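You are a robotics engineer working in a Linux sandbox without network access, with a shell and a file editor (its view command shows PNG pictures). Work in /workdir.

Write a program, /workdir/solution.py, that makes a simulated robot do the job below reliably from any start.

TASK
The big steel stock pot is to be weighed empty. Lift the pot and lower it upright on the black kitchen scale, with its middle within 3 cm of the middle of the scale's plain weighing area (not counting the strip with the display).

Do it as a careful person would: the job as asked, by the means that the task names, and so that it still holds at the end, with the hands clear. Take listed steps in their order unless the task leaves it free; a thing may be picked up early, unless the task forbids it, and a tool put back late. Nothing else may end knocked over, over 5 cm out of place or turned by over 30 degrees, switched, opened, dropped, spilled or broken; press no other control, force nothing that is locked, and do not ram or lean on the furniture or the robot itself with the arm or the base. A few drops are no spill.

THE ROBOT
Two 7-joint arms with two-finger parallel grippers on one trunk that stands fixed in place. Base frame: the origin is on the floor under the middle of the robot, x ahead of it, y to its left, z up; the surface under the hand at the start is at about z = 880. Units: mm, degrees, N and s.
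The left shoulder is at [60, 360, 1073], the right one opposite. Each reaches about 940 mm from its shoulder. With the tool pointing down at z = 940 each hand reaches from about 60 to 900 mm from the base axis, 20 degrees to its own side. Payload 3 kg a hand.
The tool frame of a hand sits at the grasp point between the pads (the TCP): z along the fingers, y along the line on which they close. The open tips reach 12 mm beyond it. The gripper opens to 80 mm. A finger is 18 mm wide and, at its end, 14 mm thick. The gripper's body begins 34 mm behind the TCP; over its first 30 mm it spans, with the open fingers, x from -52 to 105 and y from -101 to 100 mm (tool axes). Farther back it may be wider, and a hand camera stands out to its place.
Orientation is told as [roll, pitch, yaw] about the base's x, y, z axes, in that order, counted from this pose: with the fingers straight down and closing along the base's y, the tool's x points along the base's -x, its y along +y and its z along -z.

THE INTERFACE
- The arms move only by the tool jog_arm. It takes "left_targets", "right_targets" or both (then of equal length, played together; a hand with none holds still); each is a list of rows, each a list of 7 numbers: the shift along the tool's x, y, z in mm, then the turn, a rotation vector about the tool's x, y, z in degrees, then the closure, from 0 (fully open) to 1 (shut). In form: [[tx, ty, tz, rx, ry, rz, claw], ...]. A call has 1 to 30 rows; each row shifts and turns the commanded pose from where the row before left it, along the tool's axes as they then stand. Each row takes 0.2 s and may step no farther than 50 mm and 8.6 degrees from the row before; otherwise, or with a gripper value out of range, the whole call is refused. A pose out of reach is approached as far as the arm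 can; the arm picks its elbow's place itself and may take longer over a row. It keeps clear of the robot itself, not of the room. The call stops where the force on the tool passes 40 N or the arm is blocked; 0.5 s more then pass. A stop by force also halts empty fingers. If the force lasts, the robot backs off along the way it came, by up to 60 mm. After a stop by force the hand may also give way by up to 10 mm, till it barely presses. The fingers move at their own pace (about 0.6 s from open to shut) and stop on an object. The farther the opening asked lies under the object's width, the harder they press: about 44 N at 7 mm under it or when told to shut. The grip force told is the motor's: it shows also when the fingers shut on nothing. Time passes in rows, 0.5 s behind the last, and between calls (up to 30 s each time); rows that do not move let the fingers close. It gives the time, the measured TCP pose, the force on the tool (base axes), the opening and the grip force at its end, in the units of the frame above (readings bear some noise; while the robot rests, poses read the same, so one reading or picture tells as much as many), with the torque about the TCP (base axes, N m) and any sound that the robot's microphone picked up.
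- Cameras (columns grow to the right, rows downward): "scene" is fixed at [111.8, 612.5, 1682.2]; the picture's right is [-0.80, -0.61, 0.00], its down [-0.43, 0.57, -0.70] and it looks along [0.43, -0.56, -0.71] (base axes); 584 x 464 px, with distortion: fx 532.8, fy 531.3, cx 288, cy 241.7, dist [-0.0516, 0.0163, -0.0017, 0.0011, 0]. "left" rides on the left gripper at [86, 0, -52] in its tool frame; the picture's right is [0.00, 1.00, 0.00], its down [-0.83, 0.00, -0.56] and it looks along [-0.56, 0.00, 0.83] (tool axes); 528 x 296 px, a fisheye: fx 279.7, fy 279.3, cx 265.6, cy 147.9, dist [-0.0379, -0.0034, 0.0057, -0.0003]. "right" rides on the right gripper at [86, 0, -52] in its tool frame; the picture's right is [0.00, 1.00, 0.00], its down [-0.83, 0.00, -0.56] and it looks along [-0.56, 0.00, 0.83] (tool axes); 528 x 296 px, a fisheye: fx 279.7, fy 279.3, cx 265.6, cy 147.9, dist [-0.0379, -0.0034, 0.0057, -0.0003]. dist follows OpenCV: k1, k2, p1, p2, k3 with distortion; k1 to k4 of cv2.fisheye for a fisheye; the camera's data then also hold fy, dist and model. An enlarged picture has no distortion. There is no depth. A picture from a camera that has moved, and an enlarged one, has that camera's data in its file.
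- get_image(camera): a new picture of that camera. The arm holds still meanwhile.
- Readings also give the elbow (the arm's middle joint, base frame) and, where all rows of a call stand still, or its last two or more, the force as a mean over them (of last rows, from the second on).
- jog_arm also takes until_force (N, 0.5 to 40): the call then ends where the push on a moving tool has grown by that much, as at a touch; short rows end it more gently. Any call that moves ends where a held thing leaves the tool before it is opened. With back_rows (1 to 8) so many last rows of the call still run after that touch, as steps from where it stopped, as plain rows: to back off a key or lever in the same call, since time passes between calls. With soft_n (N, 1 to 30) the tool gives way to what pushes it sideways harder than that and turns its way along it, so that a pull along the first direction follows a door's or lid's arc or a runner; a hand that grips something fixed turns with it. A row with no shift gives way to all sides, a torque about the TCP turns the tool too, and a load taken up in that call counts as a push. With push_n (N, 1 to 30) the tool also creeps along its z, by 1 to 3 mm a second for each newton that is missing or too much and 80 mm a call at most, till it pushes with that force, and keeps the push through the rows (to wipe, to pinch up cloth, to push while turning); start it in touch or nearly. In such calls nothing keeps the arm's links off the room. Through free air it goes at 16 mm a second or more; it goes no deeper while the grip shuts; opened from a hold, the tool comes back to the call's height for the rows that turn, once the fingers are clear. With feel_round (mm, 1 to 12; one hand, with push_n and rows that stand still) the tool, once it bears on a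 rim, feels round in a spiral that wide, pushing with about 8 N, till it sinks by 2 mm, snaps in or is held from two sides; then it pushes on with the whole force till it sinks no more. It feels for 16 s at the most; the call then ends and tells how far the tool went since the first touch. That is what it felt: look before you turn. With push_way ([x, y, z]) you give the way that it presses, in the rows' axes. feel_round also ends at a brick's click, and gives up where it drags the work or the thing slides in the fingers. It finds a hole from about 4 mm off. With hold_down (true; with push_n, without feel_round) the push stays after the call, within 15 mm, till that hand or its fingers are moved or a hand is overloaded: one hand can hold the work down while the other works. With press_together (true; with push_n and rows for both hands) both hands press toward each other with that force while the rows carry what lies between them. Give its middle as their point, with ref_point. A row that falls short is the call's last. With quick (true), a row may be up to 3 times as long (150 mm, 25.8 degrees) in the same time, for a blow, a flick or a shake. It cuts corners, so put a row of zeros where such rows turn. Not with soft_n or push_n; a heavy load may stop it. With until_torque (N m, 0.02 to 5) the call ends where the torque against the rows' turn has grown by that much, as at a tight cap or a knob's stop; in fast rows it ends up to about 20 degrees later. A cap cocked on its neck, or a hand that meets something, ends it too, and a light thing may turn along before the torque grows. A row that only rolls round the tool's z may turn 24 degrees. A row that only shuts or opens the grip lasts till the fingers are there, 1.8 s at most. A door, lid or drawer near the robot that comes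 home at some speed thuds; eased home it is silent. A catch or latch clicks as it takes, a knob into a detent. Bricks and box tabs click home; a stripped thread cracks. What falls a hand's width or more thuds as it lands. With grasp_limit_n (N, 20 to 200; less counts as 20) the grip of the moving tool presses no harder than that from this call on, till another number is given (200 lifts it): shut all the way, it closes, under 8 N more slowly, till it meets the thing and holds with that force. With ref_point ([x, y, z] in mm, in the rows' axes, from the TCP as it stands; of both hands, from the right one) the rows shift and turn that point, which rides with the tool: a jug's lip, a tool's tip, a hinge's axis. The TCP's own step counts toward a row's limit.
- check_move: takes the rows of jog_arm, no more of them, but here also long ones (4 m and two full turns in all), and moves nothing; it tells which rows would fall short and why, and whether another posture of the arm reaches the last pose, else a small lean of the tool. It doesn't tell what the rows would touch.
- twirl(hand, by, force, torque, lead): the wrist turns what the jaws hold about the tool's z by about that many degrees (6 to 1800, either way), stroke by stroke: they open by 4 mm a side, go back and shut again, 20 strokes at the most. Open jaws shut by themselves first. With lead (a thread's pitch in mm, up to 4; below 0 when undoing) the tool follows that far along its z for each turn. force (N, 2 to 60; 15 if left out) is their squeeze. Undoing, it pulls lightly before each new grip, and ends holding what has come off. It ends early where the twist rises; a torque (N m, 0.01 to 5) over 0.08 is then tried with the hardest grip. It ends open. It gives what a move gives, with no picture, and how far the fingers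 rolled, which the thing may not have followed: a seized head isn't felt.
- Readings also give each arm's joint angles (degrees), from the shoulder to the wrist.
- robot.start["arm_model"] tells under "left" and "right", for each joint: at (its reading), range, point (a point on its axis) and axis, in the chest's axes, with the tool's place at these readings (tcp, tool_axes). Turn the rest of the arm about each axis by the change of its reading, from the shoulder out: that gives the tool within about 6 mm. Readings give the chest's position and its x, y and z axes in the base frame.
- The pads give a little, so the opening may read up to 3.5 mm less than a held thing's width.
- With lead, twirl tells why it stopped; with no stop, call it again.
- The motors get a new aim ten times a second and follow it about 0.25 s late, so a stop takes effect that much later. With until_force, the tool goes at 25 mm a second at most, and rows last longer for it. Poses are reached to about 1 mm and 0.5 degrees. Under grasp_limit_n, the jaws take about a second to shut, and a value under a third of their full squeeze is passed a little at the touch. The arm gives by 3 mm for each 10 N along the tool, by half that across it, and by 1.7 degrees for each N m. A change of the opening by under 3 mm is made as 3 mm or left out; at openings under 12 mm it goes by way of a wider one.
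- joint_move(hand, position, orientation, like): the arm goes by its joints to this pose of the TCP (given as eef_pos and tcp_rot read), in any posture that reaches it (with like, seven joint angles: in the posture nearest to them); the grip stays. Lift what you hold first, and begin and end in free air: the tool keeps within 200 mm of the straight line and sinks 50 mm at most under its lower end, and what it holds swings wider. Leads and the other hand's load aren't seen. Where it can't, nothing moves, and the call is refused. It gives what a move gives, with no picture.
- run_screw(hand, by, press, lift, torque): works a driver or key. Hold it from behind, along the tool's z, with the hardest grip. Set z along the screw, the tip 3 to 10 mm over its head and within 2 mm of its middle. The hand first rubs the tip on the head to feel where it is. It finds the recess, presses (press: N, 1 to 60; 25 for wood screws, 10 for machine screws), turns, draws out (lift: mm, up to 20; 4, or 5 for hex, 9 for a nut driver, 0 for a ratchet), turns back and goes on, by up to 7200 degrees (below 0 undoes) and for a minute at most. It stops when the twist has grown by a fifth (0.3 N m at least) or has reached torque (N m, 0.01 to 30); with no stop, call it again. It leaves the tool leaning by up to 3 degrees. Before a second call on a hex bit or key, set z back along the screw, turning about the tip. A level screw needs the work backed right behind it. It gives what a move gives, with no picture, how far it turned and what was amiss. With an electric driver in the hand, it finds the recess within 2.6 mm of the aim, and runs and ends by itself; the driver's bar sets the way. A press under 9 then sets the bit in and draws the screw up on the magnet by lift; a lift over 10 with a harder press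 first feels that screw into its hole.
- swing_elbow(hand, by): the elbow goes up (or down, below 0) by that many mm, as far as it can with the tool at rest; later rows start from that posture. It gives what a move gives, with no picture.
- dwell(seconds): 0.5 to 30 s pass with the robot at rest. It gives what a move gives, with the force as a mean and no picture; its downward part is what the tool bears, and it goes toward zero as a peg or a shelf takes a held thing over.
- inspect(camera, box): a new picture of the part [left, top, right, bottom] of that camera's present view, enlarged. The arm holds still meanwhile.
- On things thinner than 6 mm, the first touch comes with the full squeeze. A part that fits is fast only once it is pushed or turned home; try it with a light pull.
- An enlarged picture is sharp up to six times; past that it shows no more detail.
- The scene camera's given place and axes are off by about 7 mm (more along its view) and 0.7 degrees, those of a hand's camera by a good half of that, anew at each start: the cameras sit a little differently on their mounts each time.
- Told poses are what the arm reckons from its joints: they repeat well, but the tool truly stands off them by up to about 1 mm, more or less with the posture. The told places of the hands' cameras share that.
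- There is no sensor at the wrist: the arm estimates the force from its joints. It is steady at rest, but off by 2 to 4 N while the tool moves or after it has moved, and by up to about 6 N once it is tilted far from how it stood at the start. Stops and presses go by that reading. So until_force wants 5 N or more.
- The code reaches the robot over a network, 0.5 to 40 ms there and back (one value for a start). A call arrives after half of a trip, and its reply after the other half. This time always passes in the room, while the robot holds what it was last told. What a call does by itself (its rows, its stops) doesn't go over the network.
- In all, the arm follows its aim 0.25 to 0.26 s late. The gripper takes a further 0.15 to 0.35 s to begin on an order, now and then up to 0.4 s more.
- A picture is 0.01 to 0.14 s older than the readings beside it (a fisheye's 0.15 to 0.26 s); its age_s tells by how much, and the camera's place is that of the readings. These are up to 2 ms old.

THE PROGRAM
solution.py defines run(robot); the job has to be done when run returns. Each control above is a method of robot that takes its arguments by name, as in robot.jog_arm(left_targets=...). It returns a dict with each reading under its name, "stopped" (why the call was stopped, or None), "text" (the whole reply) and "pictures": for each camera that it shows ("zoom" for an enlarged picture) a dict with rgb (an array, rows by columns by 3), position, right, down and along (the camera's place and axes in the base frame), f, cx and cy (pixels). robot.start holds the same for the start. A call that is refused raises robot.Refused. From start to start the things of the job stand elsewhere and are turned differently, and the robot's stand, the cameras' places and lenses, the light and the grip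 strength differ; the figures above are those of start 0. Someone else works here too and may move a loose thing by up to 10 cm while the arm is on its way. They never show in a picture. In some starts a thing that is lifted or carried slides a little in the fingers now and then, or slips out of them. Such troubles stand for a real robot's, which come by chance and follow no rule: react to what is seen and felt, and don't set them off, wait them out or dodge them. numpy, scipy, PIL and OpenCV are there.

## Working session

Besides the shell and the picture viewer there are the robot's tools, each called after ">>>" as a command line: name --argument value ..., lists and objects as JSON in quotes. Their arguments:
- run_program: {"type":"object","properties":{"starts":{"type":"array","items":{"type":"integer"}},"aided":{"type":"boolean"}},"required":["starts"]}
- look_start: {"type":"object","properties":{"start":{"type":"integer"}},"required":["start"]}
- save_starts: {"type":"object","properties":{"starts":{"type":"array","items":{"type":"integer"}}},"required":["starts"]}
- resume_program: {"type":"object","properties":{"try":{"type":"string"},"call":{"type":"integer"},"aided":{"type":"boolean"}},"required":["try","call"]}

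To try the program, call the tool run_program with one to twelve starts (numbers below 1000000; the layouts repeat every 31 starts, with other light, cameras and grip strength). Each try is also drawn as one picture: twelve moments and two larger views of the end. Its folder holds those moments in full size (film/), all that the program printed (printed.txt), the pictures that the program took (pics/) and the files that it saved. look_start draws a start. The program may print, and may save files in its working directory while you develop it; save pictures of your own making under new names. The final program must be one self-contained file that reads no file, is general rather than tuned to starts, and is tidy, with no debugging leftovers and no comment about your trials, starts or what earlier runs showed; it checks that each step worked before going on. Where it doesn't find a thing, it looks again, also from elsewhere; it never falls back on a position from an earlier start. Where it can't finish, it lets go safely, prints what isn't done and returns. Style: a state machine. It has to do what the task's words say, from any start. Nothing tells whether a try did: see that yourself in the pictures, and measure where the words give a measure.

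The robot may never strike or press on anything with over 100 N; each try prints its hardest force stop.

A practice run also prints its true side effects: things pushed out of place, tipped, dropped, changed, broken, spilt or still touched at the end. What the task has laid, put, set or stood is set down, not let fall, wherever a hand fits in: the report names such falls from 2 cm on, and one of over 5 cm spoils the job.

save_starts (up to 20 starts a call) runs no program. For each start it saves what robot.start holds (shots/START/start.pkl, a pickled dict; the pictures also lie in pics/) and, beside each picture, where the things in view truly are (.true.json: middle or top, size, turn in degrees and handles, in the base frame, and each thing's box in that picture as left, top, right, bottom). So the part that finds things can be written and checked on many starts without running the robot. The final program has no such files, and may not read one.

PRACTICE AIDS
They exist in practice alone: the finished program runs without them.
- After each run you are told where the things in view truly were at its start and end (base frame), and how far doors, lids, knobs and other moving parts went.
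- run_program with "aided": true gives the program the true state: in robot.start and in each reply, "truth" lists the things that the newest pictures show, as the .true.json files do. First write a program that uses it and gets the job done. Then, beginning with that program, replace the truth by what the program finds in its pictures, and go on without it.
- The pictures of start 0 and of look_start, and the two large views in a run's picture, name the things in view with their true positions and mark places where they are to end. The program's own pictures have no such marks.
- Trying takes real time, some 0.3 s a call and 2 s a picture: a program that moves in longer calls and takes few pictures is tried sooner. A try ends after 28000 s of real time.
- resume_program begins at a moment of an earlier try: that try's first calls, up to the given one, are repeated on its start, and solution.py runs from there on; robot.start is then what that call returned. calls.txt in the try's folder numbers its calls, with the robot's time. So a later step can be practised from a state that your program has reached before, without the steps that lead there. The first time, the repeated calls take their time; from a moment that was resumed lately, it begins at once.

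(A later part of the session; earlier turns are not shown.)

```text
      TRUE pot [565.0, -32.0, 1012.0] -90.0 0 scale [580.0, -90.0, 889.0] -90.0
carry t 21.2 stop None
    l [604.4, 29.6, 1087.5] [-0.1, 0.0, 0.2] F [1.3, 1.1, -6.3] T [-0.33, -0.01, 0.27] w 4.3 27.9
    r [605.5, -201.0, 1089.2] [0.0, 0.2, -0.2] F [-0.5, 1.8, -7.4] T [-0.12, 0.1, 0.16] w 4.3 28.3
      TRUE pot [605.0, -86.0, 1012.0] -90.0 0 scale [580.0, -90.0, 889.0] -90.0
      TRUE pot [605.0, -86.0, 1012.0] -90.0 0 scale [580.0, -90.0, 889.0] -90.0
lower t 23.8 stop stopped in row 10 (right hand): the force on the tool changed by as much as was asked; the commanded pose now lies on the row's line, as far along as the tool got
    l [604.7, 29.8, 1069.6] [-0.1, -0.2, 0.2] F [0.9, 0.9, -4.0] T [-0.11, -0.19, 0.28] w 4.3 28.4
    r [605.7, -200.5, 1070.9] [0.0, 0.1, -0.2] F [-1.4, 2.3, -4.6] T [-0.08, -0.15, -0.01] w 4.3 28.4
      TRUE pot [606.0, -85.0, 994.0] -90.0 0 scale [580.0, -90.0, 889.0] -90.0
open t 24.9 stop None
    l [604.8, 29.8, 1069.8] [-0.1, -0.2, -0.3] F [0.8, 1.8, 0.5] T [-0.11, -0.05, -0.04] w 22.2 0.1
    r [605.6, -201.7, 1070.7] [0.1, 0.1, -0.2] F [-0.3, 2.1, 1.1] T [-0.08, -0.12, -0.05] w 22.2 0.0
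      TRUE pot [606.0, -85.0, 994.0] -90.0 0 scale [580.0, -90.0, 889.0] -90.0
away t 26.3 stop None
    l [604.7, 29.3, 1140.0] [-0.1, -0.2, -0.3] F [1.6, 1.7, 2.4] T [-0.27, 0.13, -0.2] w 22.2 0.1
    r [606.0, -201.5, 1140.9] [0.0, 0.0, -0.2] F [-0.2, 0.3, 0.9] T [0.22, -0.1, -0.04] w 22.2 0.0
open t 27.6 stop None
    l [604.4, 29.5, 1139.8] [0.0, -0.1, -0.3] F [0.9, 1.5, 2.4] T [-0.23, 0.16, -0.19] w 80.0 0.1
    r [605.8, -201.4, 1141.0] [0.0, 0.1, -0.2] F [-0.3, 0.5, 1.4] T [0.11, -0.13, 0.08] w 79.6 0.0
look t 30.3 stop None
    l [299.9, 218.7, 1339.1] [0.0, -0.3, 0.2] F [-0.3, 0.2, 1.5] T [-0.14, -0.23, -0.19] w 80.0 0.0
    r [330.8, -79.4, 1340.1] [0.0, -0.1, -0.3] F [1.5, 1.8, 1.3] T [-0.14, 0.17, -0.01] w 79.6 0.1
      TRUE pot [606.0, -85.0, 994.0] -90.0 0 scale [580.0, -90.0, 889.0] -90.0

start 9: the program ran to its end; ended at 30 s after 31 calls; force stops 0; side effects: none; picture: runs/003_start9/film.png
truly, at the start (base frame, mm): stock pot middle [532.0, 266.0, 976.0], turned -90.0 degrees; kitchen scale pan top [598.0, -30.0, 898.0], turned -90.0 degrees; kitchen scale tare button middle [494.0, -85.0, 899.0], slid to -0.0 (shut 0.0, open 2.0); kitchen scale middle [580.0, -30.0, 889.0], turned -90.0 degrees; beaker middle [750.0, -150.0, 935.0], turned -90.0 degrees; dessert spoon middle [360.0, -225.0, 887.0], turned 0.0 degrees; hardness meter middle [547.0, -263.0, 889.0], turned -93.0 degrees; fork middle [300.0, -190.0, 886.0], turned 0.0 degrees; coffee cup middle [818.0, 363.0, 913.0], turned -148.0 degrees; probe thermometer middle [627.0, -263.0, 889.0], turned -86.0 degrees; hardness meter power button middle [543.0, -344.0, 902.0], slid to -0.0 (shut 0.0, open 4.0); probe thermometer power button middle [632.0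, -344.0, 902.0], slid to -0.0 (shut 0.0, open 4.0); highball glass middle [780.0, -280.0, 952.0], turned -90.0 degrees; spray bottle trigger middle [932.0, -185.0, 1105.0], turned to -0.0 degrees (shut 0.0, open 20.0); small shallow steel pan middle [860.0, 10.0, 912.0], turned -90.0 degrees; soup bowl middle [875.0, 215.0, 907.0], turned 64.0 degrees
truly, at the end (base frame, mm): stock pot middle [606.0, -26.0, 994.0], turned -90.0 degrees; kitchen scale pan top [598.0, -30.0, 898.0], turned -90.0 degrees
truly, parts that move: kitchen scale tare button slides from 0 (shut) to 2 (open) mm: -0 at the start, -0 to -0 on the way, -0 at the end; hardness meter power button slides from 0 (shut) to 4 (open) mm: -0 at the start, -0 to -0 on the way, -0 at the end; probe thermometer power button slides from 0 (shut) to 4 (open) mm: -0 at the start, -0 to -0 on the way, -0 at the end; spray bottle trigger turns from 0 (shut) to 20 (open) degrees: -0 at the start, -0 to -0 on the way, -0 at the end
5.6, 1087.9] [0.0, 0.1, 0.2] F [1.4, 1.2, -8.8] T [0.02, 0.05, 0.09] w 4.4 31.8
    r [568.3, 4.0, 1087.6] [0.1, 0.0, 0.2] F [-1.5, 0.3, -6.7] T [-0.05, 0.0, 0.21] w 4.4 32.3
      TRUE pot [568.0, 119.0, 1012.0] -90.0 0 scale [580.0, -30.0, 889.0] -90.0
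      TRUE pot [568.0, 119.0, 1012.0] -90.0 0 scale [580.0, -30.0, 889.0] -90.0
carry t 17.9 stop None
    l [587.4, 163.1, 1088.5] [0.0, 0.1, 0.1] F [1.1, -1.3, -8.0] T [0.17, 0.01, -0.01] w 4.4 31.8
    r [586.5, -68.3, 1087.8] [0.1, 0.0, 0.1] F [-0.8, 2.0, -7.3] T [-0.13, -0.09, 0.27] w 4.4 31.8
      TRUE pot [587.0, 47.0, 1012.0] -90.0 0 scale [580.0, -30.0, 889.0] -90.0
carry t 20.2 stop None
    l [606.6, 89.9, 1088.3] [0.2, 0.1, 0.1] F [1.0, 1.2, -9.4] T [-0.23, -0.1, 0.07] w 4.4 31.9
    r [605.6, -141.2, 1086.9] [0.3, -0.1, 0.1] F [-0.9, -0.9, -7.0] T [0.06, -0.04, 0.28] w 4.4 32.1
      TRUE pot [606.0, -26.0, 1012.0] -90.0 0 scale [580.0, -30.0, 889.0] -90.0
      TRUE pot [606.0, -26.0, 1012.0] -90.0 0 scale [580.0, -30.0, 889.0] -90.0
lower t 22.6 stop stopped in row 9 (right hand): the force on the tool changed by as much as was asked; the commanded pose now lies on the row's line, as far along as the tool got
    l [607.2, 90.1, 1070.4] [0.1, 0.1, 0.0] F [0.6, -0.7, -6.6] T [0.2, 0.11, 0.0] w 4.4 32.1
    r [605.5, -141.3, 1069.4] [0.2, -0.1, 0.0] F [0.8, 0.3, -5.6] T [-0.01, -0.04, 0.14] w 4.4 32.3
      TRUE pot [606.0, -26.0, 994.0] -90.0 0 scale [580.0, -30.0, 889.0] -90.0
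open t 24.5 stop None
    l [606.4, 89.4, 1069.4] [0.1, 0.1, 0.0] F [-0.2, -2.9, -0.6] T [0.22, -0.25, -0.04] w 22.4 0.1
    r [605.5, -141.3, 1069.4] [0.2, -0.1, 0.0] F [-0.4, 0.7, 1.6] T [0.02, -0.06, 0.05] w 22.4 0.1
      TRUE pot [606.0, -26.0, 994.0] -90.0 0 scale [580.0, -30.0, 889.0] -90.0
away t 25.9 stop None
    l [606.4, 89.7, 1140.0] [0.1, 0.1, 0.0] F [0.0, -2.1, -2.2] T [0.14, -0.16, -0.14] w 22.4 0.0
    r [605.2, -141.5, 1139.7] [0.2, -0.1, 0.0] F [0.9, 0.3, 1.1] T [-0.04, 0.06, 0.01] w 22.4 0.0
open t 27.4 stop None
    l [606.2, 89.6, 1139.9] [0.1, 0.1, 0.0] F [-0.5, -2.1, -2.4] T [0.13, -0.2, -0.14] w 79.6 0.1
    r [604.7, -140.7, 1139.5] [0.2, 0.0, 0.0] F [0.2, 1.5, 2.4] T [-0.09, -0.04, 0.0] w 79.4 0.1
look t 29.9 stop None
    l [300.3, 220.2, 1338.4] [-0.2, -0.3, 0.0] F [0.6, -1.6, -2.0] T [0.11, 0.07, -0.21] w 79.6 0.1
    r [329.9, -78.7, 1339.2] [-0.2, -0.1, -0.1] F [1.2, 1.6, 1.4] T [-0.11, 0.1, 0.09] w 79.4 0.1
      TRUE pot [606.0, -26.0, 994.0] -90.0 0 scale [580.0, -30.0, 889.0] -90.0

start 10: the program ran to its end; ended at 27 s after 31 calls; force stops 0; side effects: none; picture: runs/003_start10/film.png
truly, at the start (base frame, mm): stock pot middle [469.0, 241.0, 976.0], turned -90.0 degrees; kitchen scale pan top [598.0, -37.0, 898.0], turned -90.0 degrees; kitchen scale tare button middle [494.0, -92.0, 899.0], slid to -0.0 (shut 0.0, open 2.0); kitchen scale middle [580.0, -37.0, 889.0], turned -90.0 degrees; beaker middle [750.0, -157.0, 935.0], turned -90.0 degrees; coffee cup middle [818.0, 355.0, 913.0], turned -148.0 degrees; hardness meter middle [547.0, -270.0, 889.0], turned -93.0 degrees; dessert spoon middle [360.0, -232.0, 887.0], turned 0.0 degrees; probe thermometer middle [627.0, -270.0, 889.0],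 turned -86.0 degrees; hardness meter power button middle [543.0, -351.0, 902.0], slid to -0.0 (shut 0.0, open 4.0); highball glass middle [780.0, -287.0, 952.0], turned -90.0 degrees; fork middle [300.0, -197.0, 886.0], turned 0.0 degrees; spray bottle trigger middle [932.0, -192.0, 1105.0], turned to -0.0 degrees (shut 0.0, open 20.0); probe thermometer power button middle [632.0, -351.0, 902.0], slid to -0.0 (shut 0.0, open 4.0); soup bowl middle [875.0, 208.0, 907.0], turned 64.0 degrees; food tub middle [850.0, 110.0, 1470.0], turned -90.0 degrees
truly, at the end (base frame, mm): stock pot middle [606.0, -32.0, 994.0], turned -90.0 degrees; kitchen scale pan top [598.0, -37.0, 898.0], turned -90.0 degrees
truly, parts that move: kitchen scale tare button slides from 0 (shut) to 2 (open) mm: -0 at the start, -0 to -0 on the way, -0 at the end; hardness meter power button slides from 0 (shut) to 4 (open) mm: -0 at the start, -0 to -0 on the way, -0 at the end; spray bottle trigger turns from 0 (shut) to 20 (open) degrees: -0 at the start, -0 to -0 on the way, -0 at the end; probe thermometer power button slides from 0 (shut) to 4 (open) mm: -0 at the start, -0 to -0 on the way, -0 at the end; spoon drawer slides from 0 (shut) to 368 (open) mm: 0 at the start, 0 to 0 on the way, 0 at the end; fork drawer slides from 0 (shut) to 368 (open) mm: 0 at the start, 0 to 0 on the way, 0 at the end
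0] F [2.1, 3.8, -2.9] T [-0.75, 0.18, 0.13] w 6.2 37.4
    r [536.9, -12.3, 1086.2] [-1.3, -0.2, 0.1] F [-1.9, 0.2, -13.4] T [-0.8, -0.17, 0.05] w 4.3 37.6
      TRUE pot [537.0, 100.0, 1006.0] -90.0 2 scale [580.0, -37.0, 889.0] -90.0
      TRUE pot [537.0, 100.0, 1006.0] -90.0 2 scale [580.0, -37.0, 889.0] -90.0
carry t 17.4 stop None
    l [570.6, 152.6, 1087.1] [-1.1, 0.2, 0.1] F [1.7, 4.6, -2.6] T [-0.61, 0.14, 0.21] w 6.0 37.3
    r [572.0, -78.4, 1085.5] [-1.0, -0.3, 0.2] F [-0.3, 0.3, -13.5] T [-0.65, -0.14, -0.13] w 4.3 37.7
      TRUE pot [571.0, 35.0, 1003.0] -90.0 1 scale [580.0, -37.0, 889.0] -90.0
carry t 18.9 stop None
    l [606.0, 84.7, 1085.7] [-0.7, 0.1, 0.0] F [0.2, 5.0, -2.9] T [-0.63, -0.01, 0.22] w 4.3 37.4
    r [607.3, -145.4, 1085.1] [-0.7, -0.4, 0.2] F [-0.5, 0.2, -11.6] T [-0.22, -0.13, -0.15] w 4.3 38.3
      TRUE pot [607.0, -32.0, 1004.0] -90.0 1 scale [580.0, -37.0, 889.0] -90.0
      TRUE pot [607.0, -32.0, 1004.0] -90.0 1 scale [580.0, -37.0, 889.0] -90.0
lower t 20.7 stop stopped in row 6 (left hand): the force on the tool changed by as much as was asked; the commanded pose now lies on the row's line, as far along as the tool got
    l [605.3, 84.3, 1077.3] [-0.6, 0.3, 0.1] F [0.6, 0.6, -4.0] T [-0.2, 0.17, 0.05] w 4.3 38.3
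    r [607.3, -146.2, 1074.6] [-0.4, -0.2, 0.3] F [0.4, 2.4, -8.3] T [-0.33, -0.11, -0.11] w 4.3 37.6
      TRUE pot [606.0, -32.0, 994.0] -90.0 1 scale [580.0, -37.0, 889.0] -90.0
open t 21.8 stop None
    l [605.1, 83.9, 1077.4] [-0.1, -0.1, -0.3] F [0.2, 0.9, -0.6] T [-0.09, 0.03, 0.06] w 22.3 0.0
    r [606.5, -145.7, 1074.9] [-0.1, -0.1, 0.2] F [1.2, 3.2, -2.1] T [-0.22, -0.09, 0.03] w 22.3 0.0
      TRUE pot [606.0, -32.0, 994.0] -90.0 0 scale [580.0, -37.0, 889.0] -90.0
away t 23.1 stop None
    l [605.1, 84.7, 1147.2] [-0.1, -0.1, -0.3] F [1.3, 1.8, 0.1] T [-0.07, 0.11, 0.0] w 22.3 0.1
    r [606.3, -145.7, 1144.5] [-0.1, -0.1, 0.2] F [-0.5, 3.0, 0.8] T [-0.26, -0.22, -0.2] w 22.3 0.0
open t 24.6 stop None
    l [605.3, 84.4, 1147.2] [0.0, 0.1, -0.3] F [1.5, 1.3, 1.0] T [-0.05, 0.11, 0.11] w 79.9 0.0
    r [606.3, -145.8, 1145.0] [-0.1, -0.1, 0.2] F [-1.4, 2.4, 2.2] T [-0.32, -0.36, -0.17] w 79.4 0.0
look t 27.1 stop None
    l [299.5, 218.3, 1339.4] [0.0, -0.1, 0.2] F [-0.5, 0.1, 0.5] T [0.11, -0.16, 0.03] w 79.9 0.0
    r [331.1, -79.2, 1340.0] [0.0, 0.1, -0.3] F [-0.3, 2.6, 1.2] T [-0.24, -0.06, -0.15] w 79.4 0.0
      TRUE pot [606.0, -32.0, 994.0] -90.0 0 scale [580.0, -37.0, 889.0] -90.0

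start 11: the program ran to its end; ended at 32 s after 34 calls; force stops 0; side effects: none; picture: runs/003_start11/film.png
truly, at the start (base frame, mm): stock pot middle [540.0, 207.0, 976.0], turned -90.0 degrees; kitchen scale pan top [598.0, -82.0, 898.0], turned -90.0 degrees; beaker middle [750.0, -202.0, 935.0], turned -90.0 degrees; kitchen scale tare button middle [494.0, -137.0, 899.0], slid to -0.0 (shut 0.0, open 2.0); hardness meter middle [547.0, -315.0, 889.0], turned -93.0 degrees; probe thermometer middle [627.0, -315.0, 889.0], turned -86.0 degrees; hardness meter power button middle [543.0, -396.0, 902.0], slid to -0.0 (shut 0.0, open 4.0); probe thermometer power button middle [632.0, -396.0, 902.0], slid to -0.0 (shut 0.0, open 4.0); highball glass middle [780.0, -332.0, 952.0], turned -90.0 degrees; kitchen scale middle [580.0, -82.0, 889.0], turned -90.0 degrees; dessert spoon middle [360.0, -277.0, 887.0], turned 0.0 degrees; spray bottle trigger middle [932.0, -236.0, 1105.0], turned to -0.0 degrees (shut 0.0, open 20.0); fork middle [300.0, -242.0, 886.0], turned 0.0 degrees; coffee cup middle [818.0, 310.0, 913.0], turned -148.0 degrees; spray bottle middle [920.0, -202.0, 1015.0], turned 110.0 degrees; pint glass middle [900.0, -332.0, 955.0], turned -90.0 degrees
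truly, at the end (base frame, mm): stock pot middle [605.0, -78.0, 994.0], turned -92.0 degrees; kitchen scale pan top [598.0, -82.0, 898.0], turned -90.0 degrees
truly, parts that move: kitchen scale tare button slides from 0 (shut) to 2 (open) mm: -0 at the start, -0 to -0 on the way, -0 at the end; hardness meter power button slides from 0 (shut) to 4 (open) mm: -0 at the start, -0 to -0 on the way, -0 at the end; probe thermometer power button slides from 0 (shut) to 4 (open) mm: -0 at the start, -0 to -0 on the way, -0 at the end; spray bottle trigger turns from 0 (shut) to 20 (open) degrees: -0 at the start, -0 to -0 on the way, -0 at the end; spoon drawer slides from 0 (shut) to 368 (open) mm: 0 at the start, 0 to 0 on the way, 0 at the end; fork drawer slides from 0 (shut) to 368 (open) mm: 0 at the start, 0 to 0 on the way, 0 at the end
.4, 1089.0] [0.2, 0.0, 0.7] F [2.9, 0.6, -9.6] T [0.23, 0.06, 0.38] w 4.3 35.8
    r [529.1, -78.5, 1087.0] [0.5, 0.0, 0.9] F [-4.6, -1.2, -5.6] T [0.38, -0.1, 0.57] w 4.3 36.1
      TRUE pot [529.0, 37.0, 1011.0] -92.0 1 scale [580.0, -82.0, 889.0] -90.0
      TRUE pot [529.0, 37.0, 1011.0] -92.0 1 scale [580.0, -82.0, 889.0] -90.0
carry t 20.5 stop None
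    l [568.6, 94.0, 1088.2] [0.0, 0.0, 0.6] F [2.9, 0.3, -7.9] T [0.15, -0.01, 0.36] w 4.3 36.6
    r [566.9, -137.0, 1087.4] [0.2, 0.0, 1.0] F [-4.6, 0.9, -5.0] T [0.18, -0.15, 0.6] w 4.3 36.3
      TRUE pot [568.0, -22.0, 1011.0] -92.0 0 scale [580.0, -82.0, 889.0] -90.0
carry t 22.0 stop None
    l [606.2, 37.8, 1088.7] [0.2, 0.0, 0.5] F [1.4, -1.3, -8.0] T [0.26, -0.18, 0.36] w 4.3 36.3
    r [604.4, -193.2, 1087.4] [0.3, 0.0, 1.0] F [-4.1, 1.7, -5.9] T [0.21, 0.19, 0.59] w 4.3 35.9
      TRUE pot [605.0, -78.0, 1011.0] -92.0 0 scale [580.0, -82.0, 889.0] -90.0
      TRUE pot [605.0, -78.0, 1011.0] -92.0 0 scale [580.0, -82.0, 889.0] -90.0
lower t 24.7 stop stopped in row 10 (right hand): the force on the tool changed by as much as was asked; the commanded pose now lies on the row's line, as far along as the tool got
    l [607.1, 37.5, 1071.3] [0.0, 0.1, 0.5] F [2.2, -1.0, -7.2] T [0.15, -0.01, 0.23] w 4.3 36.1
    r [604.7, -193.5, 1070.6] [0.2, 0.1, 1.1] F [-2.7, 0.9, 0.4] T [0.26, -0.26, 0.51] w 4.3 36.0
      TRUE pot [605.0, -78.0, 994.0] -92.0 0 scale [580.0, -82.0, 889.0] -90.0
open t 26.0 stop None
    l [606.4, 37.4, 1071.2] [-0.1, -0.1, 0.1] F [-0.7, 0.4, 1.0] T [0.06, -0.23, 0.16] w 22.3 0.0
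    r [604.9, -194.4, 1070.6] [-0.2, -0.2, 0.1] F [-0.4, 0.6, 0.2] T [0.11, -0.03, 0.0] w 22.3 0.1
      TRUE pot [605.0, -78.0, 994.0] -92.0 0 scale [580.0, -82.0, 889.0] -90.0
away t 27.3 stop None
    l [605.9, 37.9, 1141.6] [-0.1, -0.1, 0.1] F [0.3, -0.9, -0.6] T [0.14, -0.11, 0.08] w 22.3 0.0
    r [605.4, -194.1, 1140.1] [-0.2, -0.2, 0.1] F [-0.7, 0.6, 0.4] T [-0.12, 0.01, -0.08] w 22.3 0.1
open t 28.9 stop None
    l [605.8, 37.7, 1141.1] [-0.1, -0.1, 0.1] F [0.6, 0.0, 0.7] T [0.06, -0.07, 0.1] w 79.9 0.0
    r [605.2, -193.9, 1140.7] [-0.2, -0.2, 0.1] F [-0.7, 0.0, 0.8] T [0.16, 0.03, 0.0] w 79.9 0.2
look t 31.6 stop None
    l [299.7, 220.6, 1339.5] [-0.2, -0.2, 0.1] F [-0.5, 0.2, 0.8] T [0.08, -0.01, 0.01] w 79.9 0.0
    r [330.2, -81.3, 1340.2] [0.1, -0.3, 0.0] F [-0.3, -0.3, 0.3] T [-0.03, 0.2, -0.09] w 79.9 0.0
      TRUE pot [605.0, -78.0, 994.0] -92.0 0 scale [580.0, -82.0, 889.0] -90.0

start 12: the program ran to its end; ended at 30 s after 34 calls; force stops 0; side effects: none; picture: runs/003_start12/film.png
truly, at the start (base frame, mm): stock pot middle [628.0, 245.0, 976.0], turned -90.0 degrees; kitchen scale pan top [648.0, -7.0, 898.0], turned -90.0 degrees; kitchen scale tare button middle [544.0, -62.0, 899.0], slid to -0.0 (shut 0.0, open 2.0); beaker middle [800.0, -127.0, 935.0], turned -90.0 degrees; kitchen scale middle [630.0, -7.0, 889.0], turned -90.0 degrees; hardness meter middle [597.0, -240.0, 889.0], turned -93.0 degrees; hardness meter power button middle [593.0, -321.0, 902.0], slid to -0.0 (shut 0.0, open 4.0); probe thermometer middle [677.0, -240.0, 889.0], turned -86.0 degrees; probe thermometer power button middle [682.0, -321.0, 902.0], slid to -0.0 (shut 0.0, open 4.0); dessert spoon middle [410.0, -202.0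, 887.0], turned 0.0 degrees; highball glass middle [830.0, -257.0, 952.0], turned -90.0 degrees; fork middle [350.0, -167.0, 886.0], turned 0.0 degrees; spray bottle trigger middle [982.0, -161.0, 1105.0], turned to -0.0 degrees (shut 0.0, open 20.0); spray bottle middle [970.0, -127.0, 1015.0], turned 110.0 degrees; pint glass middle [950.0, -257.0, 955.0], turned -90.0 degrees; small shallow steel pan middle [910.0, 33.0, 912.0], turned -90.0 degrees
truly, at the end (base frame, mm): stock pot middle [656.0, -4.0, 994.0], turned -93.0 degrees; kitchen scale pan top [648.0, -7.0, 898.0], turned -90.0 degrees
truly, parts that move: kitchen scale tare button slides from 0 (shut) to 2 (open) mm: -0 at the start, -0 to -0 on the way, -0 at the end; hardness meter power button slides from 0 (shut) to 4 (open) mm: -0 at the start, -0 to -0 on the way, -0 at the end; probe thermometer power button slides from 0 (shut) to 4 (open) mm: -0 at the start, -0 to -0 on the way, -0 at the end; spray bottle trigger turns from 0 (shut) to 20 (open) degrees: -0 at the start, -0 to -0 on the way, -0 at the end
, 1084.0] [-0.1, 0.4, 0.7] F [4.7, 0.5, -8.4] T [-0.43, 0.02, 0.54] w 4.1 41.1
    r [601.4, -2.2, 1083.4] [0.1, 0.3, 1.2] F [-4.4, 1.6, -7.2] T [-0.03, -0.01, 0.6] w 4.0 41.2
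      TRUE pot [602.0, 113.0, 1007.0] -93.0 0 scale [630.0, -7.0, 889.0] -90.0
      TRUE pot [602.0, 113.0, 1007.0] -93.0 0 scale [630.0, -7.0, 889.0] -90.0
carry t 19.2 stop None
    l [631.0, 168.9, 1083.5] [-0.1, 0.5, 0.8] F [4.4, -0.8, -7.7] T [-0.36, 0.12, 0.58] w 4.1 40.5
    r [627.5, -61.0, 1083.0] [0.1, 0.3, 1.3] F [-4.7, 2.6, -6.8] T [-0.08, -0.03, 0.6] w 4.0 41.4
      TRUE pot [628.0, 54.0, 1007.0] -93.0 1 scale [630.0, -7.0, 889.0] -90.0
carry t 20.8 stop None
    l [658.2, 111.4, 1083.2] [-0.1, 0.5, 0.9] F [4.6, -1.0, -8.4] T [-0.48, -0.07, 0.51] w 4.1 41.2
    r [654.9, -118.5, 1082.7] [0.1, 0.2, 1.3] F [-5.5, 0.1, -7.0] T [0.11, -0.12, 0.5] w 4.0 41.2
      TRUE pot [656.0, -3.0, 1006.0] -93.0 0 scale [630.0, -7.0, 889.0] -90.0
      TRUE pot [656.0, -3.0, 1006.0] -93.0 0 scale [630.0, -7.0, 889.0] -90.0
lower t 22.9 stop stopped in row 8 (right hand): the force on the tool changed by as much as was asked; the commanded pose now lies on the row's line, as far along as the tool got
    l [658.0, 111.3, 1070.7] [-0.1, 0.0, 1.0] F [1.5, -0.4, 1.6] T [-0.17, 0.14, 0.42] w 4.1 41.0
    r [654.5, -118.7, 1070.0] [0.1, -0.2, 1.5] F [-3.4, 1.9, 1.6] T [-0.17, -0.12, 0.47] w 4.0 41.0
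      TRUE pot [656.0, -4.0, 994.0] -93.0 0 scale [630.0, -7.0, 889.0] -90.0
open t 24.1 stop None
    l [657.0, 111.8, 1070.9] [-0.1, 0.0, 0.0] F [1.8, 1.3, 0.4] T [-0.21, 0.28, 0.08] w 22.1 0.0
    r [656.6, -120.4, 1070.0] [0.1, -0.2, 0.0] F [-1.3, -0.9, 0.4] T [0.01, -0.16, 0.04] w 22.0 0.1
      TRUE pot [656.0, -4.0, 994.0] -93.0 0 scale [630.0, -7.0, 889.0] -90.0
away t 25.4 stop None
    l [656.7, 111.9, 1140.0] [-0.1, 0.0, -0.1] F [0.7, 0.6, -0.1] T [-0.14, 0.08, 0.05] w 22.1 0.0
    r [656.6, -120.9, 1139.5] [0.1, -0.2, 0.0] F [-0.5, -0.6, 1.1] T [-0.03, -0.06, -0.03] w 22.0 0.1
open t 27.1 stop None
    l [657.1, 111.2, 1140.0] [0.3, -0.1, -0.1] F [0.4, 1.3, 0.5] T [-0.12, 0.0, -0.07] w 80.0 0.1
    r [656.4, -121.0, 1139.9] [0.1, -0.2, 0.0] F [-0.5, -2.0, 2.0] T [0.16, -0.08, 0.01] w 80.0 0.0
look t 29.8 stop None
    l [300.3, 221.6, 1340.6] [-0.3, 0.1, -0.1] F [1.4, 1.5, 0.4] T [-0.26, 0.08, -0.04] w 80.0 0.1
    r [330.7, -80.0, 1340.4] [0.0, -0.3, 0.0] F [0.0, -1.1, -0.3] T [0.06, 0.01, -0.01] w 80.0 0.1
      TRUE pot [656.0, -4.0, 994.0] -93.0 0 scale [630.0, -7.0, 889.0] -90.0
```

```bash
cd /workdir/runs; for s in 6 3 10; do echo == $s; awk '/^shut/{p=1} /^lower/{p=0} p' 003_start$s/printed.txt | grep -v -e '^left' -e '^right' -e '^chest' -e '^time' | uniq | head -24 | cut -c1-190; done; for s in 8 11 12 6; do echo == $s; grep -e TRUE -e '^[a-z]* t ' 003_start$s/printed.txt | uniq | head -9|cut -c1-100; done
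```

```text
== 6
shut t 11.9 stop None
    l [465.9, 366.2, 1050.8] [-0.1, 0.0, 0.1] F [0.7, -2.8, 0.2] T [-0.13, -0.03, 0.31] w 4.3 38.0
    r [466.9, 136.1, 1051.4] [0.1, 0.2, 0.6] F [-1.3, 2.2, 0.1] T [0.14, -0.11, 0.39] w 4.3 38.2
      TRUE pot [466.0, 251.0, 976.0] -90.0 0 scale [580.0, -49.0, 889.0] -90.0
up t 13.3 stop None
    l [465.7, 367.5, 1086.2] [-0.2, 0.0, 1.2] F [4.4, -0.7, -3.6] T [-0.26, 0.1, 0.51] w 8.6 38.1
    r [466.6, 134.7, 1085.2] [-1.4, 0.0, 0.3] F [-2.2, 0.7, -13.5] T [-0.79, 0.2, 0.05] w 5.5 38.5
      TRUE pot [467.0, 242.0, 998.0] -91.0 6 scale [580.0, -49.0, 889.0] -90.0
carry t 15.2 stop stopped in row 5 (right hand): the held thing left the tool; the commanded pose is now the measured one
    l [495.0, 304.5, 1083.5] [-0.4, 0.1, -0.1] F [-0.1, 3.4, -3.1] T [-0.2, 0.08, -0.01] w 7.8 37.8
    r [497.7, 71.7, 1086.4] [0.0, -0.2, 0.2] F [-0.4, 0.7, 0.8] T [-0.02, -0.19, -0.01] w 0.0 29.6
      TRUE pot [491.0, 191.0, 979.0] -93.0 2 scale [580.0, -49.0, 889.0] -90.0
stopped in row 5 (right hand): the held thing left the tool; the commanded pose is now the measured one
      TRUE pot [491.0, 191.0, 979.0] -93.0 2 scale [580.0, -49.0, 889.0] -90.0
carry t 16.9 stop None
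    l [533.6, 226.9, 1084.4] [-0.3, 0.2, -0.2] F [-0.1, 5.3, -0.9] T [-0.09, 0.24, -0.18] w 8.2 37.9
    r [535.6, -7.2, 1086.5] [0.1, -0.2, 0.2] F [-1.0, 0.0, -0.9] T [0.11, -0.13, 0.07] w 0.0 29.0
      TRUE pot [521.0, 115.0, 979.0] -98.0 2 scale [585.0, -77.0, 889.0] -81.0
carry t 18.5 stop None
    l [578.5, 133.0, 1082.6] [-0.3, 0.3, -0.7] F [-2.0, 3.2, -3.2] T [-0.18, 0.22, -0.18] w 8.2 38.0
    r [580.9, -100.1, 1086.3] [0.1, -0.2, 0.2] F [0.4, 0.1, -0.5] T [-0.02, 0.08, 0.08] w 0.0 29.3
      TRUE pot [561.0, 21.0, 979.0] -100.0 2 scale [651.0, -162.0, 890.0] -53.0
carry t 20.8 stop None
    l [692.6, -33.1, 1084.0] [-0.5, 0.2, -1.0] F [-3.7, 4.9, -0.2] T [-0.15, 0.01, -0.54] w 8.2 38.0
== 3
shut t 10.6 stop None
    l [490.6, 276.0, 1052.5] [-0.2, -0.1, 0.2] F [0.1, -2.9, 1.2] T [0.05, 0.14, 0.16] w 4.3 39.8
    r [491.3, 45.6, 1052.9] [-0.1, -0.2, 0.2] F [-0.1, 3.4, 1.9] T [0.07, -0.01, -0.02] w 4.3 39.9
      TRUE pot [491.0, 161.0, 976.0] -90.0 0 scale [580.0, -95.0, 889.0] -90.0
up t 12.7 stop None
    l [490.4, 277.5, 1088.6] [-1.2, -0.1, 0.2] F [0.6, 3.2, -0.9] T [-0.48, -0.07, 0.01] w 8.7 40.1
    r [491.3, 44.8, 1088.1] [-1.3, -0.2, 0.2] F [0.8, -2.7, -14.8] T [-0.78, 0.08, -0.08] w 4.9 39.7
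      TRUE pot [491.0, 154.0, 1003.0] -90.0 4 scale [580.0, -95.0, 889.0] -90.0
carry t 14.3 stop None
    l [519.4, 216.2, 1086.6] [-1.0, -0.1, 0.3] F [-1.1, 4.6, -1.4] T [-0.4, -0.25, -0.19] w 8.8 39.8
    r [519.9, -16.6, 1086.8] [-1.1, -0.3, 0.2] F [0.2, 0.7, -11.7] T [-1.19, 0.12, -0.04] w 4.9 40.0
      TRUE pot [520.0, 93.0, 1001.0] -90.0 4 scale [580.0, -95.0, 889.0] -90.0
carry t 15.8 stop None
    l [548.2, 155.0, 1086.5] [-1.0, -0.1, 0.3] F [-0.1, 5.1, -0.9] T [-0.33, 0.09, -0.03] w 8.8 40.8
    r [549.1, -77.9, 1086.3] [-1.1, -0.4, 0.2] F [1.2, -2.0, -12.7] T [-0.97, 0.08, 0.03] w 4.9 40.2
      TRUE pot [549.0, 32.0, 1001.0] -90.0 4 scale [580.0, -95.0, 889.0] -90.0
carry t 17.4 stop None
    l [575.8, 93.4, 1085.6] [-0.9, -0.1, 0.4] F [0.2, 4.3, -1.4] T [-0.41, 0.05, 0.11] w 8.8 40.2
    r [577.4, -139.2, 1085.0] [-1.1, -0.4, 0.3] F [0.0, -3.1, -11.1] T [-0.85, -0.08, -0.04] w 4.9 40.1
      TRUE pot [577.0, -30.0, 1000.0] -90.0 4 scale [580.0, -95.0, 889.0] -90.0
carry t 18.9 stop None
    l [604.9, 32.3, 1086.3] [-0.9, -0.2, 0.2] F [0.1, 6.0, 3.2] T [-0.52, -0.12, -0.16] w 8.6 39.5
    r [606.2, -200.5, 1084.1] [-1.1, -0.2, 0.2] F [0.9, -3.2, -13.3] T [-0.92, 0.13, -0.07] w 4.9 40.5
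      TRUE pot [606.0, -91.0, 999.0] -90.0 4 scale [580.0, -95.0, 889.0] -90.0
== 10
shut t 11.5 stop None
    l [468.3, 355.6, 1052.4] [-0.1, 0.0, 0.4] F [0.6, -1.5, 0.7] T [-0.06, 0.03, 0.34] w 4.3 37.2
    r [469.0, 125.3, 1051.8] [0.0, 0.2, -0.1] F [0.3, 3.4, 1.1] T [-0.11, -0.04, -0.14] w 4.3 37.6
      TRUE pot [469.0, 240.0, 976.0] -90.0 0 scale [580.0, -37.0, 889.0] -90.0
up t 12.8 stop None
    l [468.9, 355.8, 1087.8] [-0.2, 0.1, 0.3] F [0.7, -1.7, -8.4] T [-0.09, -0.09, 0.34] w 4.3 38.2
    r [468.9, 125.7, 1087.2] [-0.1, 0.4, -0.2] F [-1.8, 4.2, -9.8] T [0.08, -0.31, -0.32] w 4.3 37.6
      TRUE pot [469.0, 240.0, 1011.0] -90.0 0 scale [580.0, -37.0, 889.0] -90.0
carry t 14.4 stop None
    l [503.0, 287.9, 1087.9] [-0.2, 0.0, 0.4] F [0.4, 3.4, -7.7] T [-0.24, -0.26, 0.34] w 4.3 37.7
    r [503.5, 57.6, 1088.1] [-0.1, 0.2, -0.1] F [-1.9, 0.9, -8.5] T [-0.09, -0.12, -0.08] w 4.3 38.0
      TRUE pot [504.0, 172.0, 1012.0] -90.0 0 scale [580.0, -37.0, 889.0] -90.0
carry t 15.9 stop None
    l [536.1, 219.4, 1089.7] [-1.2, 0.0, 0.0] F [2.1, 3.8, -2.9] T [-0.75, 0.18, 0.13] w 6.2 37.4
    r [536.9, -12.3, 1086.2] [-1.3, -0.2, 0.1] F [-1.9, 0.2, -13.4] T [-0.8, -0.17, 0.05] w 4.3 37.6
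      TRUE pot [537.0, 100.0, 1006.0] -90.0 2 scale [580.0, -37.0, 889.0] -90.0
carry t 17.4 stop None
    l [570.6, 152.6, 1087.1] [-1.1, 0.2, 0.1] F [1.7, 4.6, -2.6] T [-0.61, 0.14, 0.21] w 6.0 37.3
    r [572.0, -78.4, 1085.5] [-1.0, -0.3, 0.2] F [-0.3, 0.3, -13.5] T [-0.65, -0.14, -0.13] w 4.3 37.7
      TRUE pot [571.0, 35.0, 1003.0] -90.0 1 scale [580.0, -37.0, 889.0] -90.0
carry t 18.9 stop None
    l [606.0, 84.7, 1085.7] [-0.7, 0.1, 0.0] F [0.2, 5.0, -2.9] T [-0.63, -0.01, 0.22] w 4.3 37.4
    r [607.3, -145.4, 1085.1] [-0.7, -0.4, 0.2] F [-0.5, 0.2, -11.6] T [-0.22, -0.13, -0.15] w 4.3 38.3
      TRUE pot [607.0, -32.0, 1004.0] -90.0 1 scale [580.0, -37.0, 889.0] -90.0
== 8
look t 2.3 stop None
      TRUE pot [446.0, 194.0, 976.0] -90.0 0 scale [580.0, -90.0, 889.0] -90.0
over t 4.9 stop None
      TRUE pot [446.0, 194.0, 976.0] -90.0 0 scale [580.0, -90.0, 889.0] -90.0
hover t 7.1 stop None
      TRUE pot [439.0, 133.0, 976.0] -90.0 0 scale [580.0, -90.0, 889.0] -90.0
hover t 8.8 stop None
      TRUE pot [439.0, 133.0, 976.0] -90.0 0 scale [580.0, -90.0, 889.0] -90.0
down t 12.3 stop None
== 11
look t 3.1 stop None
      TRUE pot [540.0, 207.0, 976.0] -90.0 0 scale [580.0, -82.0, 889.0] -90.0
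over t 5.9 stop None
      TRUE pot [540.0, 207.0, 976.0] -90.0 0 scale [580.0, -82.0, 889.0] -90.0
hover t 8.0 stop None
      TRUE pot [456.0, 153.0, 976.0] -91.0 0 scale [580.0, -82.0, 889.0] -90.0
hover t 9.9 stop None
      TRUE pot [456.0, 153.0, 976.0] -91.0 0 scale [580.0, -82.0, 889.0] -90.0
down t 13.4 stop None
== 12
look t 2.3 stop None
      TRUE pot [628.0, 245.0, 976.0] -90.0 0 scale [630.0, -7.0, 889.0] -90.0
over t 5.5 stop None
      TRUE pot [628.0, 245.0, 976.0] -90.0 0 scale [630.0, -7.0, 889.0] -90.0
hover t 8.1 stop None
      TRUE pot [553.0, 229.0, 976.0] -92.0 0 scale [630.0, -7.0, 889.0] -90.0
hover t 9.4 stop None
      TRUE pot [553.0, 229.0, 976.0] -92.0 0 scale [630.0, -7.0, 889.0] -90.0
down t 12.0 stop None
== 6
look t 2.3 stop None
      TRUE pot [466.0, 251.0, 976.0] -90.0 0 scale [580.0, -49.0, 889.0] -90.0
over t 5.1 stop None
      TRUE pot [466.0, 251.0, 976.0] -90.0 0 scale [580.0, -49.0, 889.0] -90.0
hover t 7.3 stop None
      TRUE pot [466.0, 251.0, 976.0] -90.0 0 scale [580.0, -49.0, 889.0] -90.0
down t 10.8 stop None
      TRUE pot [466.0, 251.0, 976.0] -90.0 0 scale [580.0, -49.0, 889.0] -90.0
shut t 11.9 stop None
```

```bash
cd /workdir; cat > dev/cam.py <<'E'
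import numpy as np,cv2,pickle
def project(p,P):
    d=np.asarray(P,float)-p['position']
    x,y,z=d@p['right'],d@p['down'],d@p['along']
    k=p['dist']
    if p['model']=='fisheye':
        r=np.hypot(x,y)+1e-9;t=np.arctan2(r,z);t2=t*t
        s=t*(1+t2*(k[0]+t2*(k[1]+t2*(k[2]+t2*k[3]))))/r
        u,v=x*s,y*s
    else:
        x=x/z;y=y/z;r2=x*x+y*y;s=1+r2*(k[0]+r2*(k[1]+r2*k[4]))
        u=x*s+2*k[2]*x*y+k[3]*(r2+2*x*x);v=y*s+k[2]*(r2+2*y*y)+2*k[3]*x*y
    return np.stack([p['cx']+p['f']*u,p['cy']+p['fy']*v],-1)
def sample(p,P):
    uv=project(p,P).astype(np.float32)
    return cv2.remap(p['rgb'],uv[...,0],uv[...,1],cv2.INTER_CUBIC)
def log(s,run='003'): return pickle.load(open(f'/workdir/runs/{run}_start{s}/log.pkl','rb'))
E
cat > dev/t1.py <<'E'
from cam import *
rows=[]
for s,tag,c in [(1,'look','left'),(1,'look','right'),(4,'look','left'),(4,'over','left'),(4,'over','right'),(7,'over','left'),(4,'hover','left'),(4,'hover','right'),(4,'lifted','left'),(4,'lifted','right')]:
    e=[e for e in log(s) if e['tag']==tag][0]; C=np.array(e['truth']['stock pot']['centre'])
    th=np.radians(np.arange(0,360,.3));r=np.arange(95,140,.5)
    P=np.stack([C[0]+r[:,None]*np.cos(th),C[1]+r[:,None]*np.sin(th),0*r[:,None]*th+C[2]+92],-1)
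    im=sample(e['pics'][c],P).copy()
    for rr in(113,121.5): im[int((rr-95)*2),::12]=(255,0,0)
    cv2.putText(im,f'{s} {tag} {c}',(3,12),0,.4,(255,255,0));rows.append(im)
cv2.imwrite('m1.png',np.vstack(rows)[...,::-1])
rows=[]
for s in (1,2,4,5,7,9):
  col=[]
  for tag,c in (('look','right'),('lifted','right'),('end','right')):
    e=[e for e in log(s) if e['tag']==tag][0]; C=np.array(e['truth']['kitchen scale']['centre'])
    x=np.arange(-135,135,1.);y=np.arange(-110,110,1.)
    P=np.stack([C[0]+x[:,None]+0*y,C[1]+y+0*x[:,None],0*x[:,None]*y+898],-1)
    im=sample(e['pics'][c],P).copy()
    im[[25,245],::6]=(255,0,0);im[::6,[25,195]]=(255,0,0);col.append(im)
  rows.append(np.vstack(col))
cv2.imwrite('m2.png',np.hstack(rows)[...,::-1])
E
cd dev; python3 t1.py
```

```text
(no output)
```

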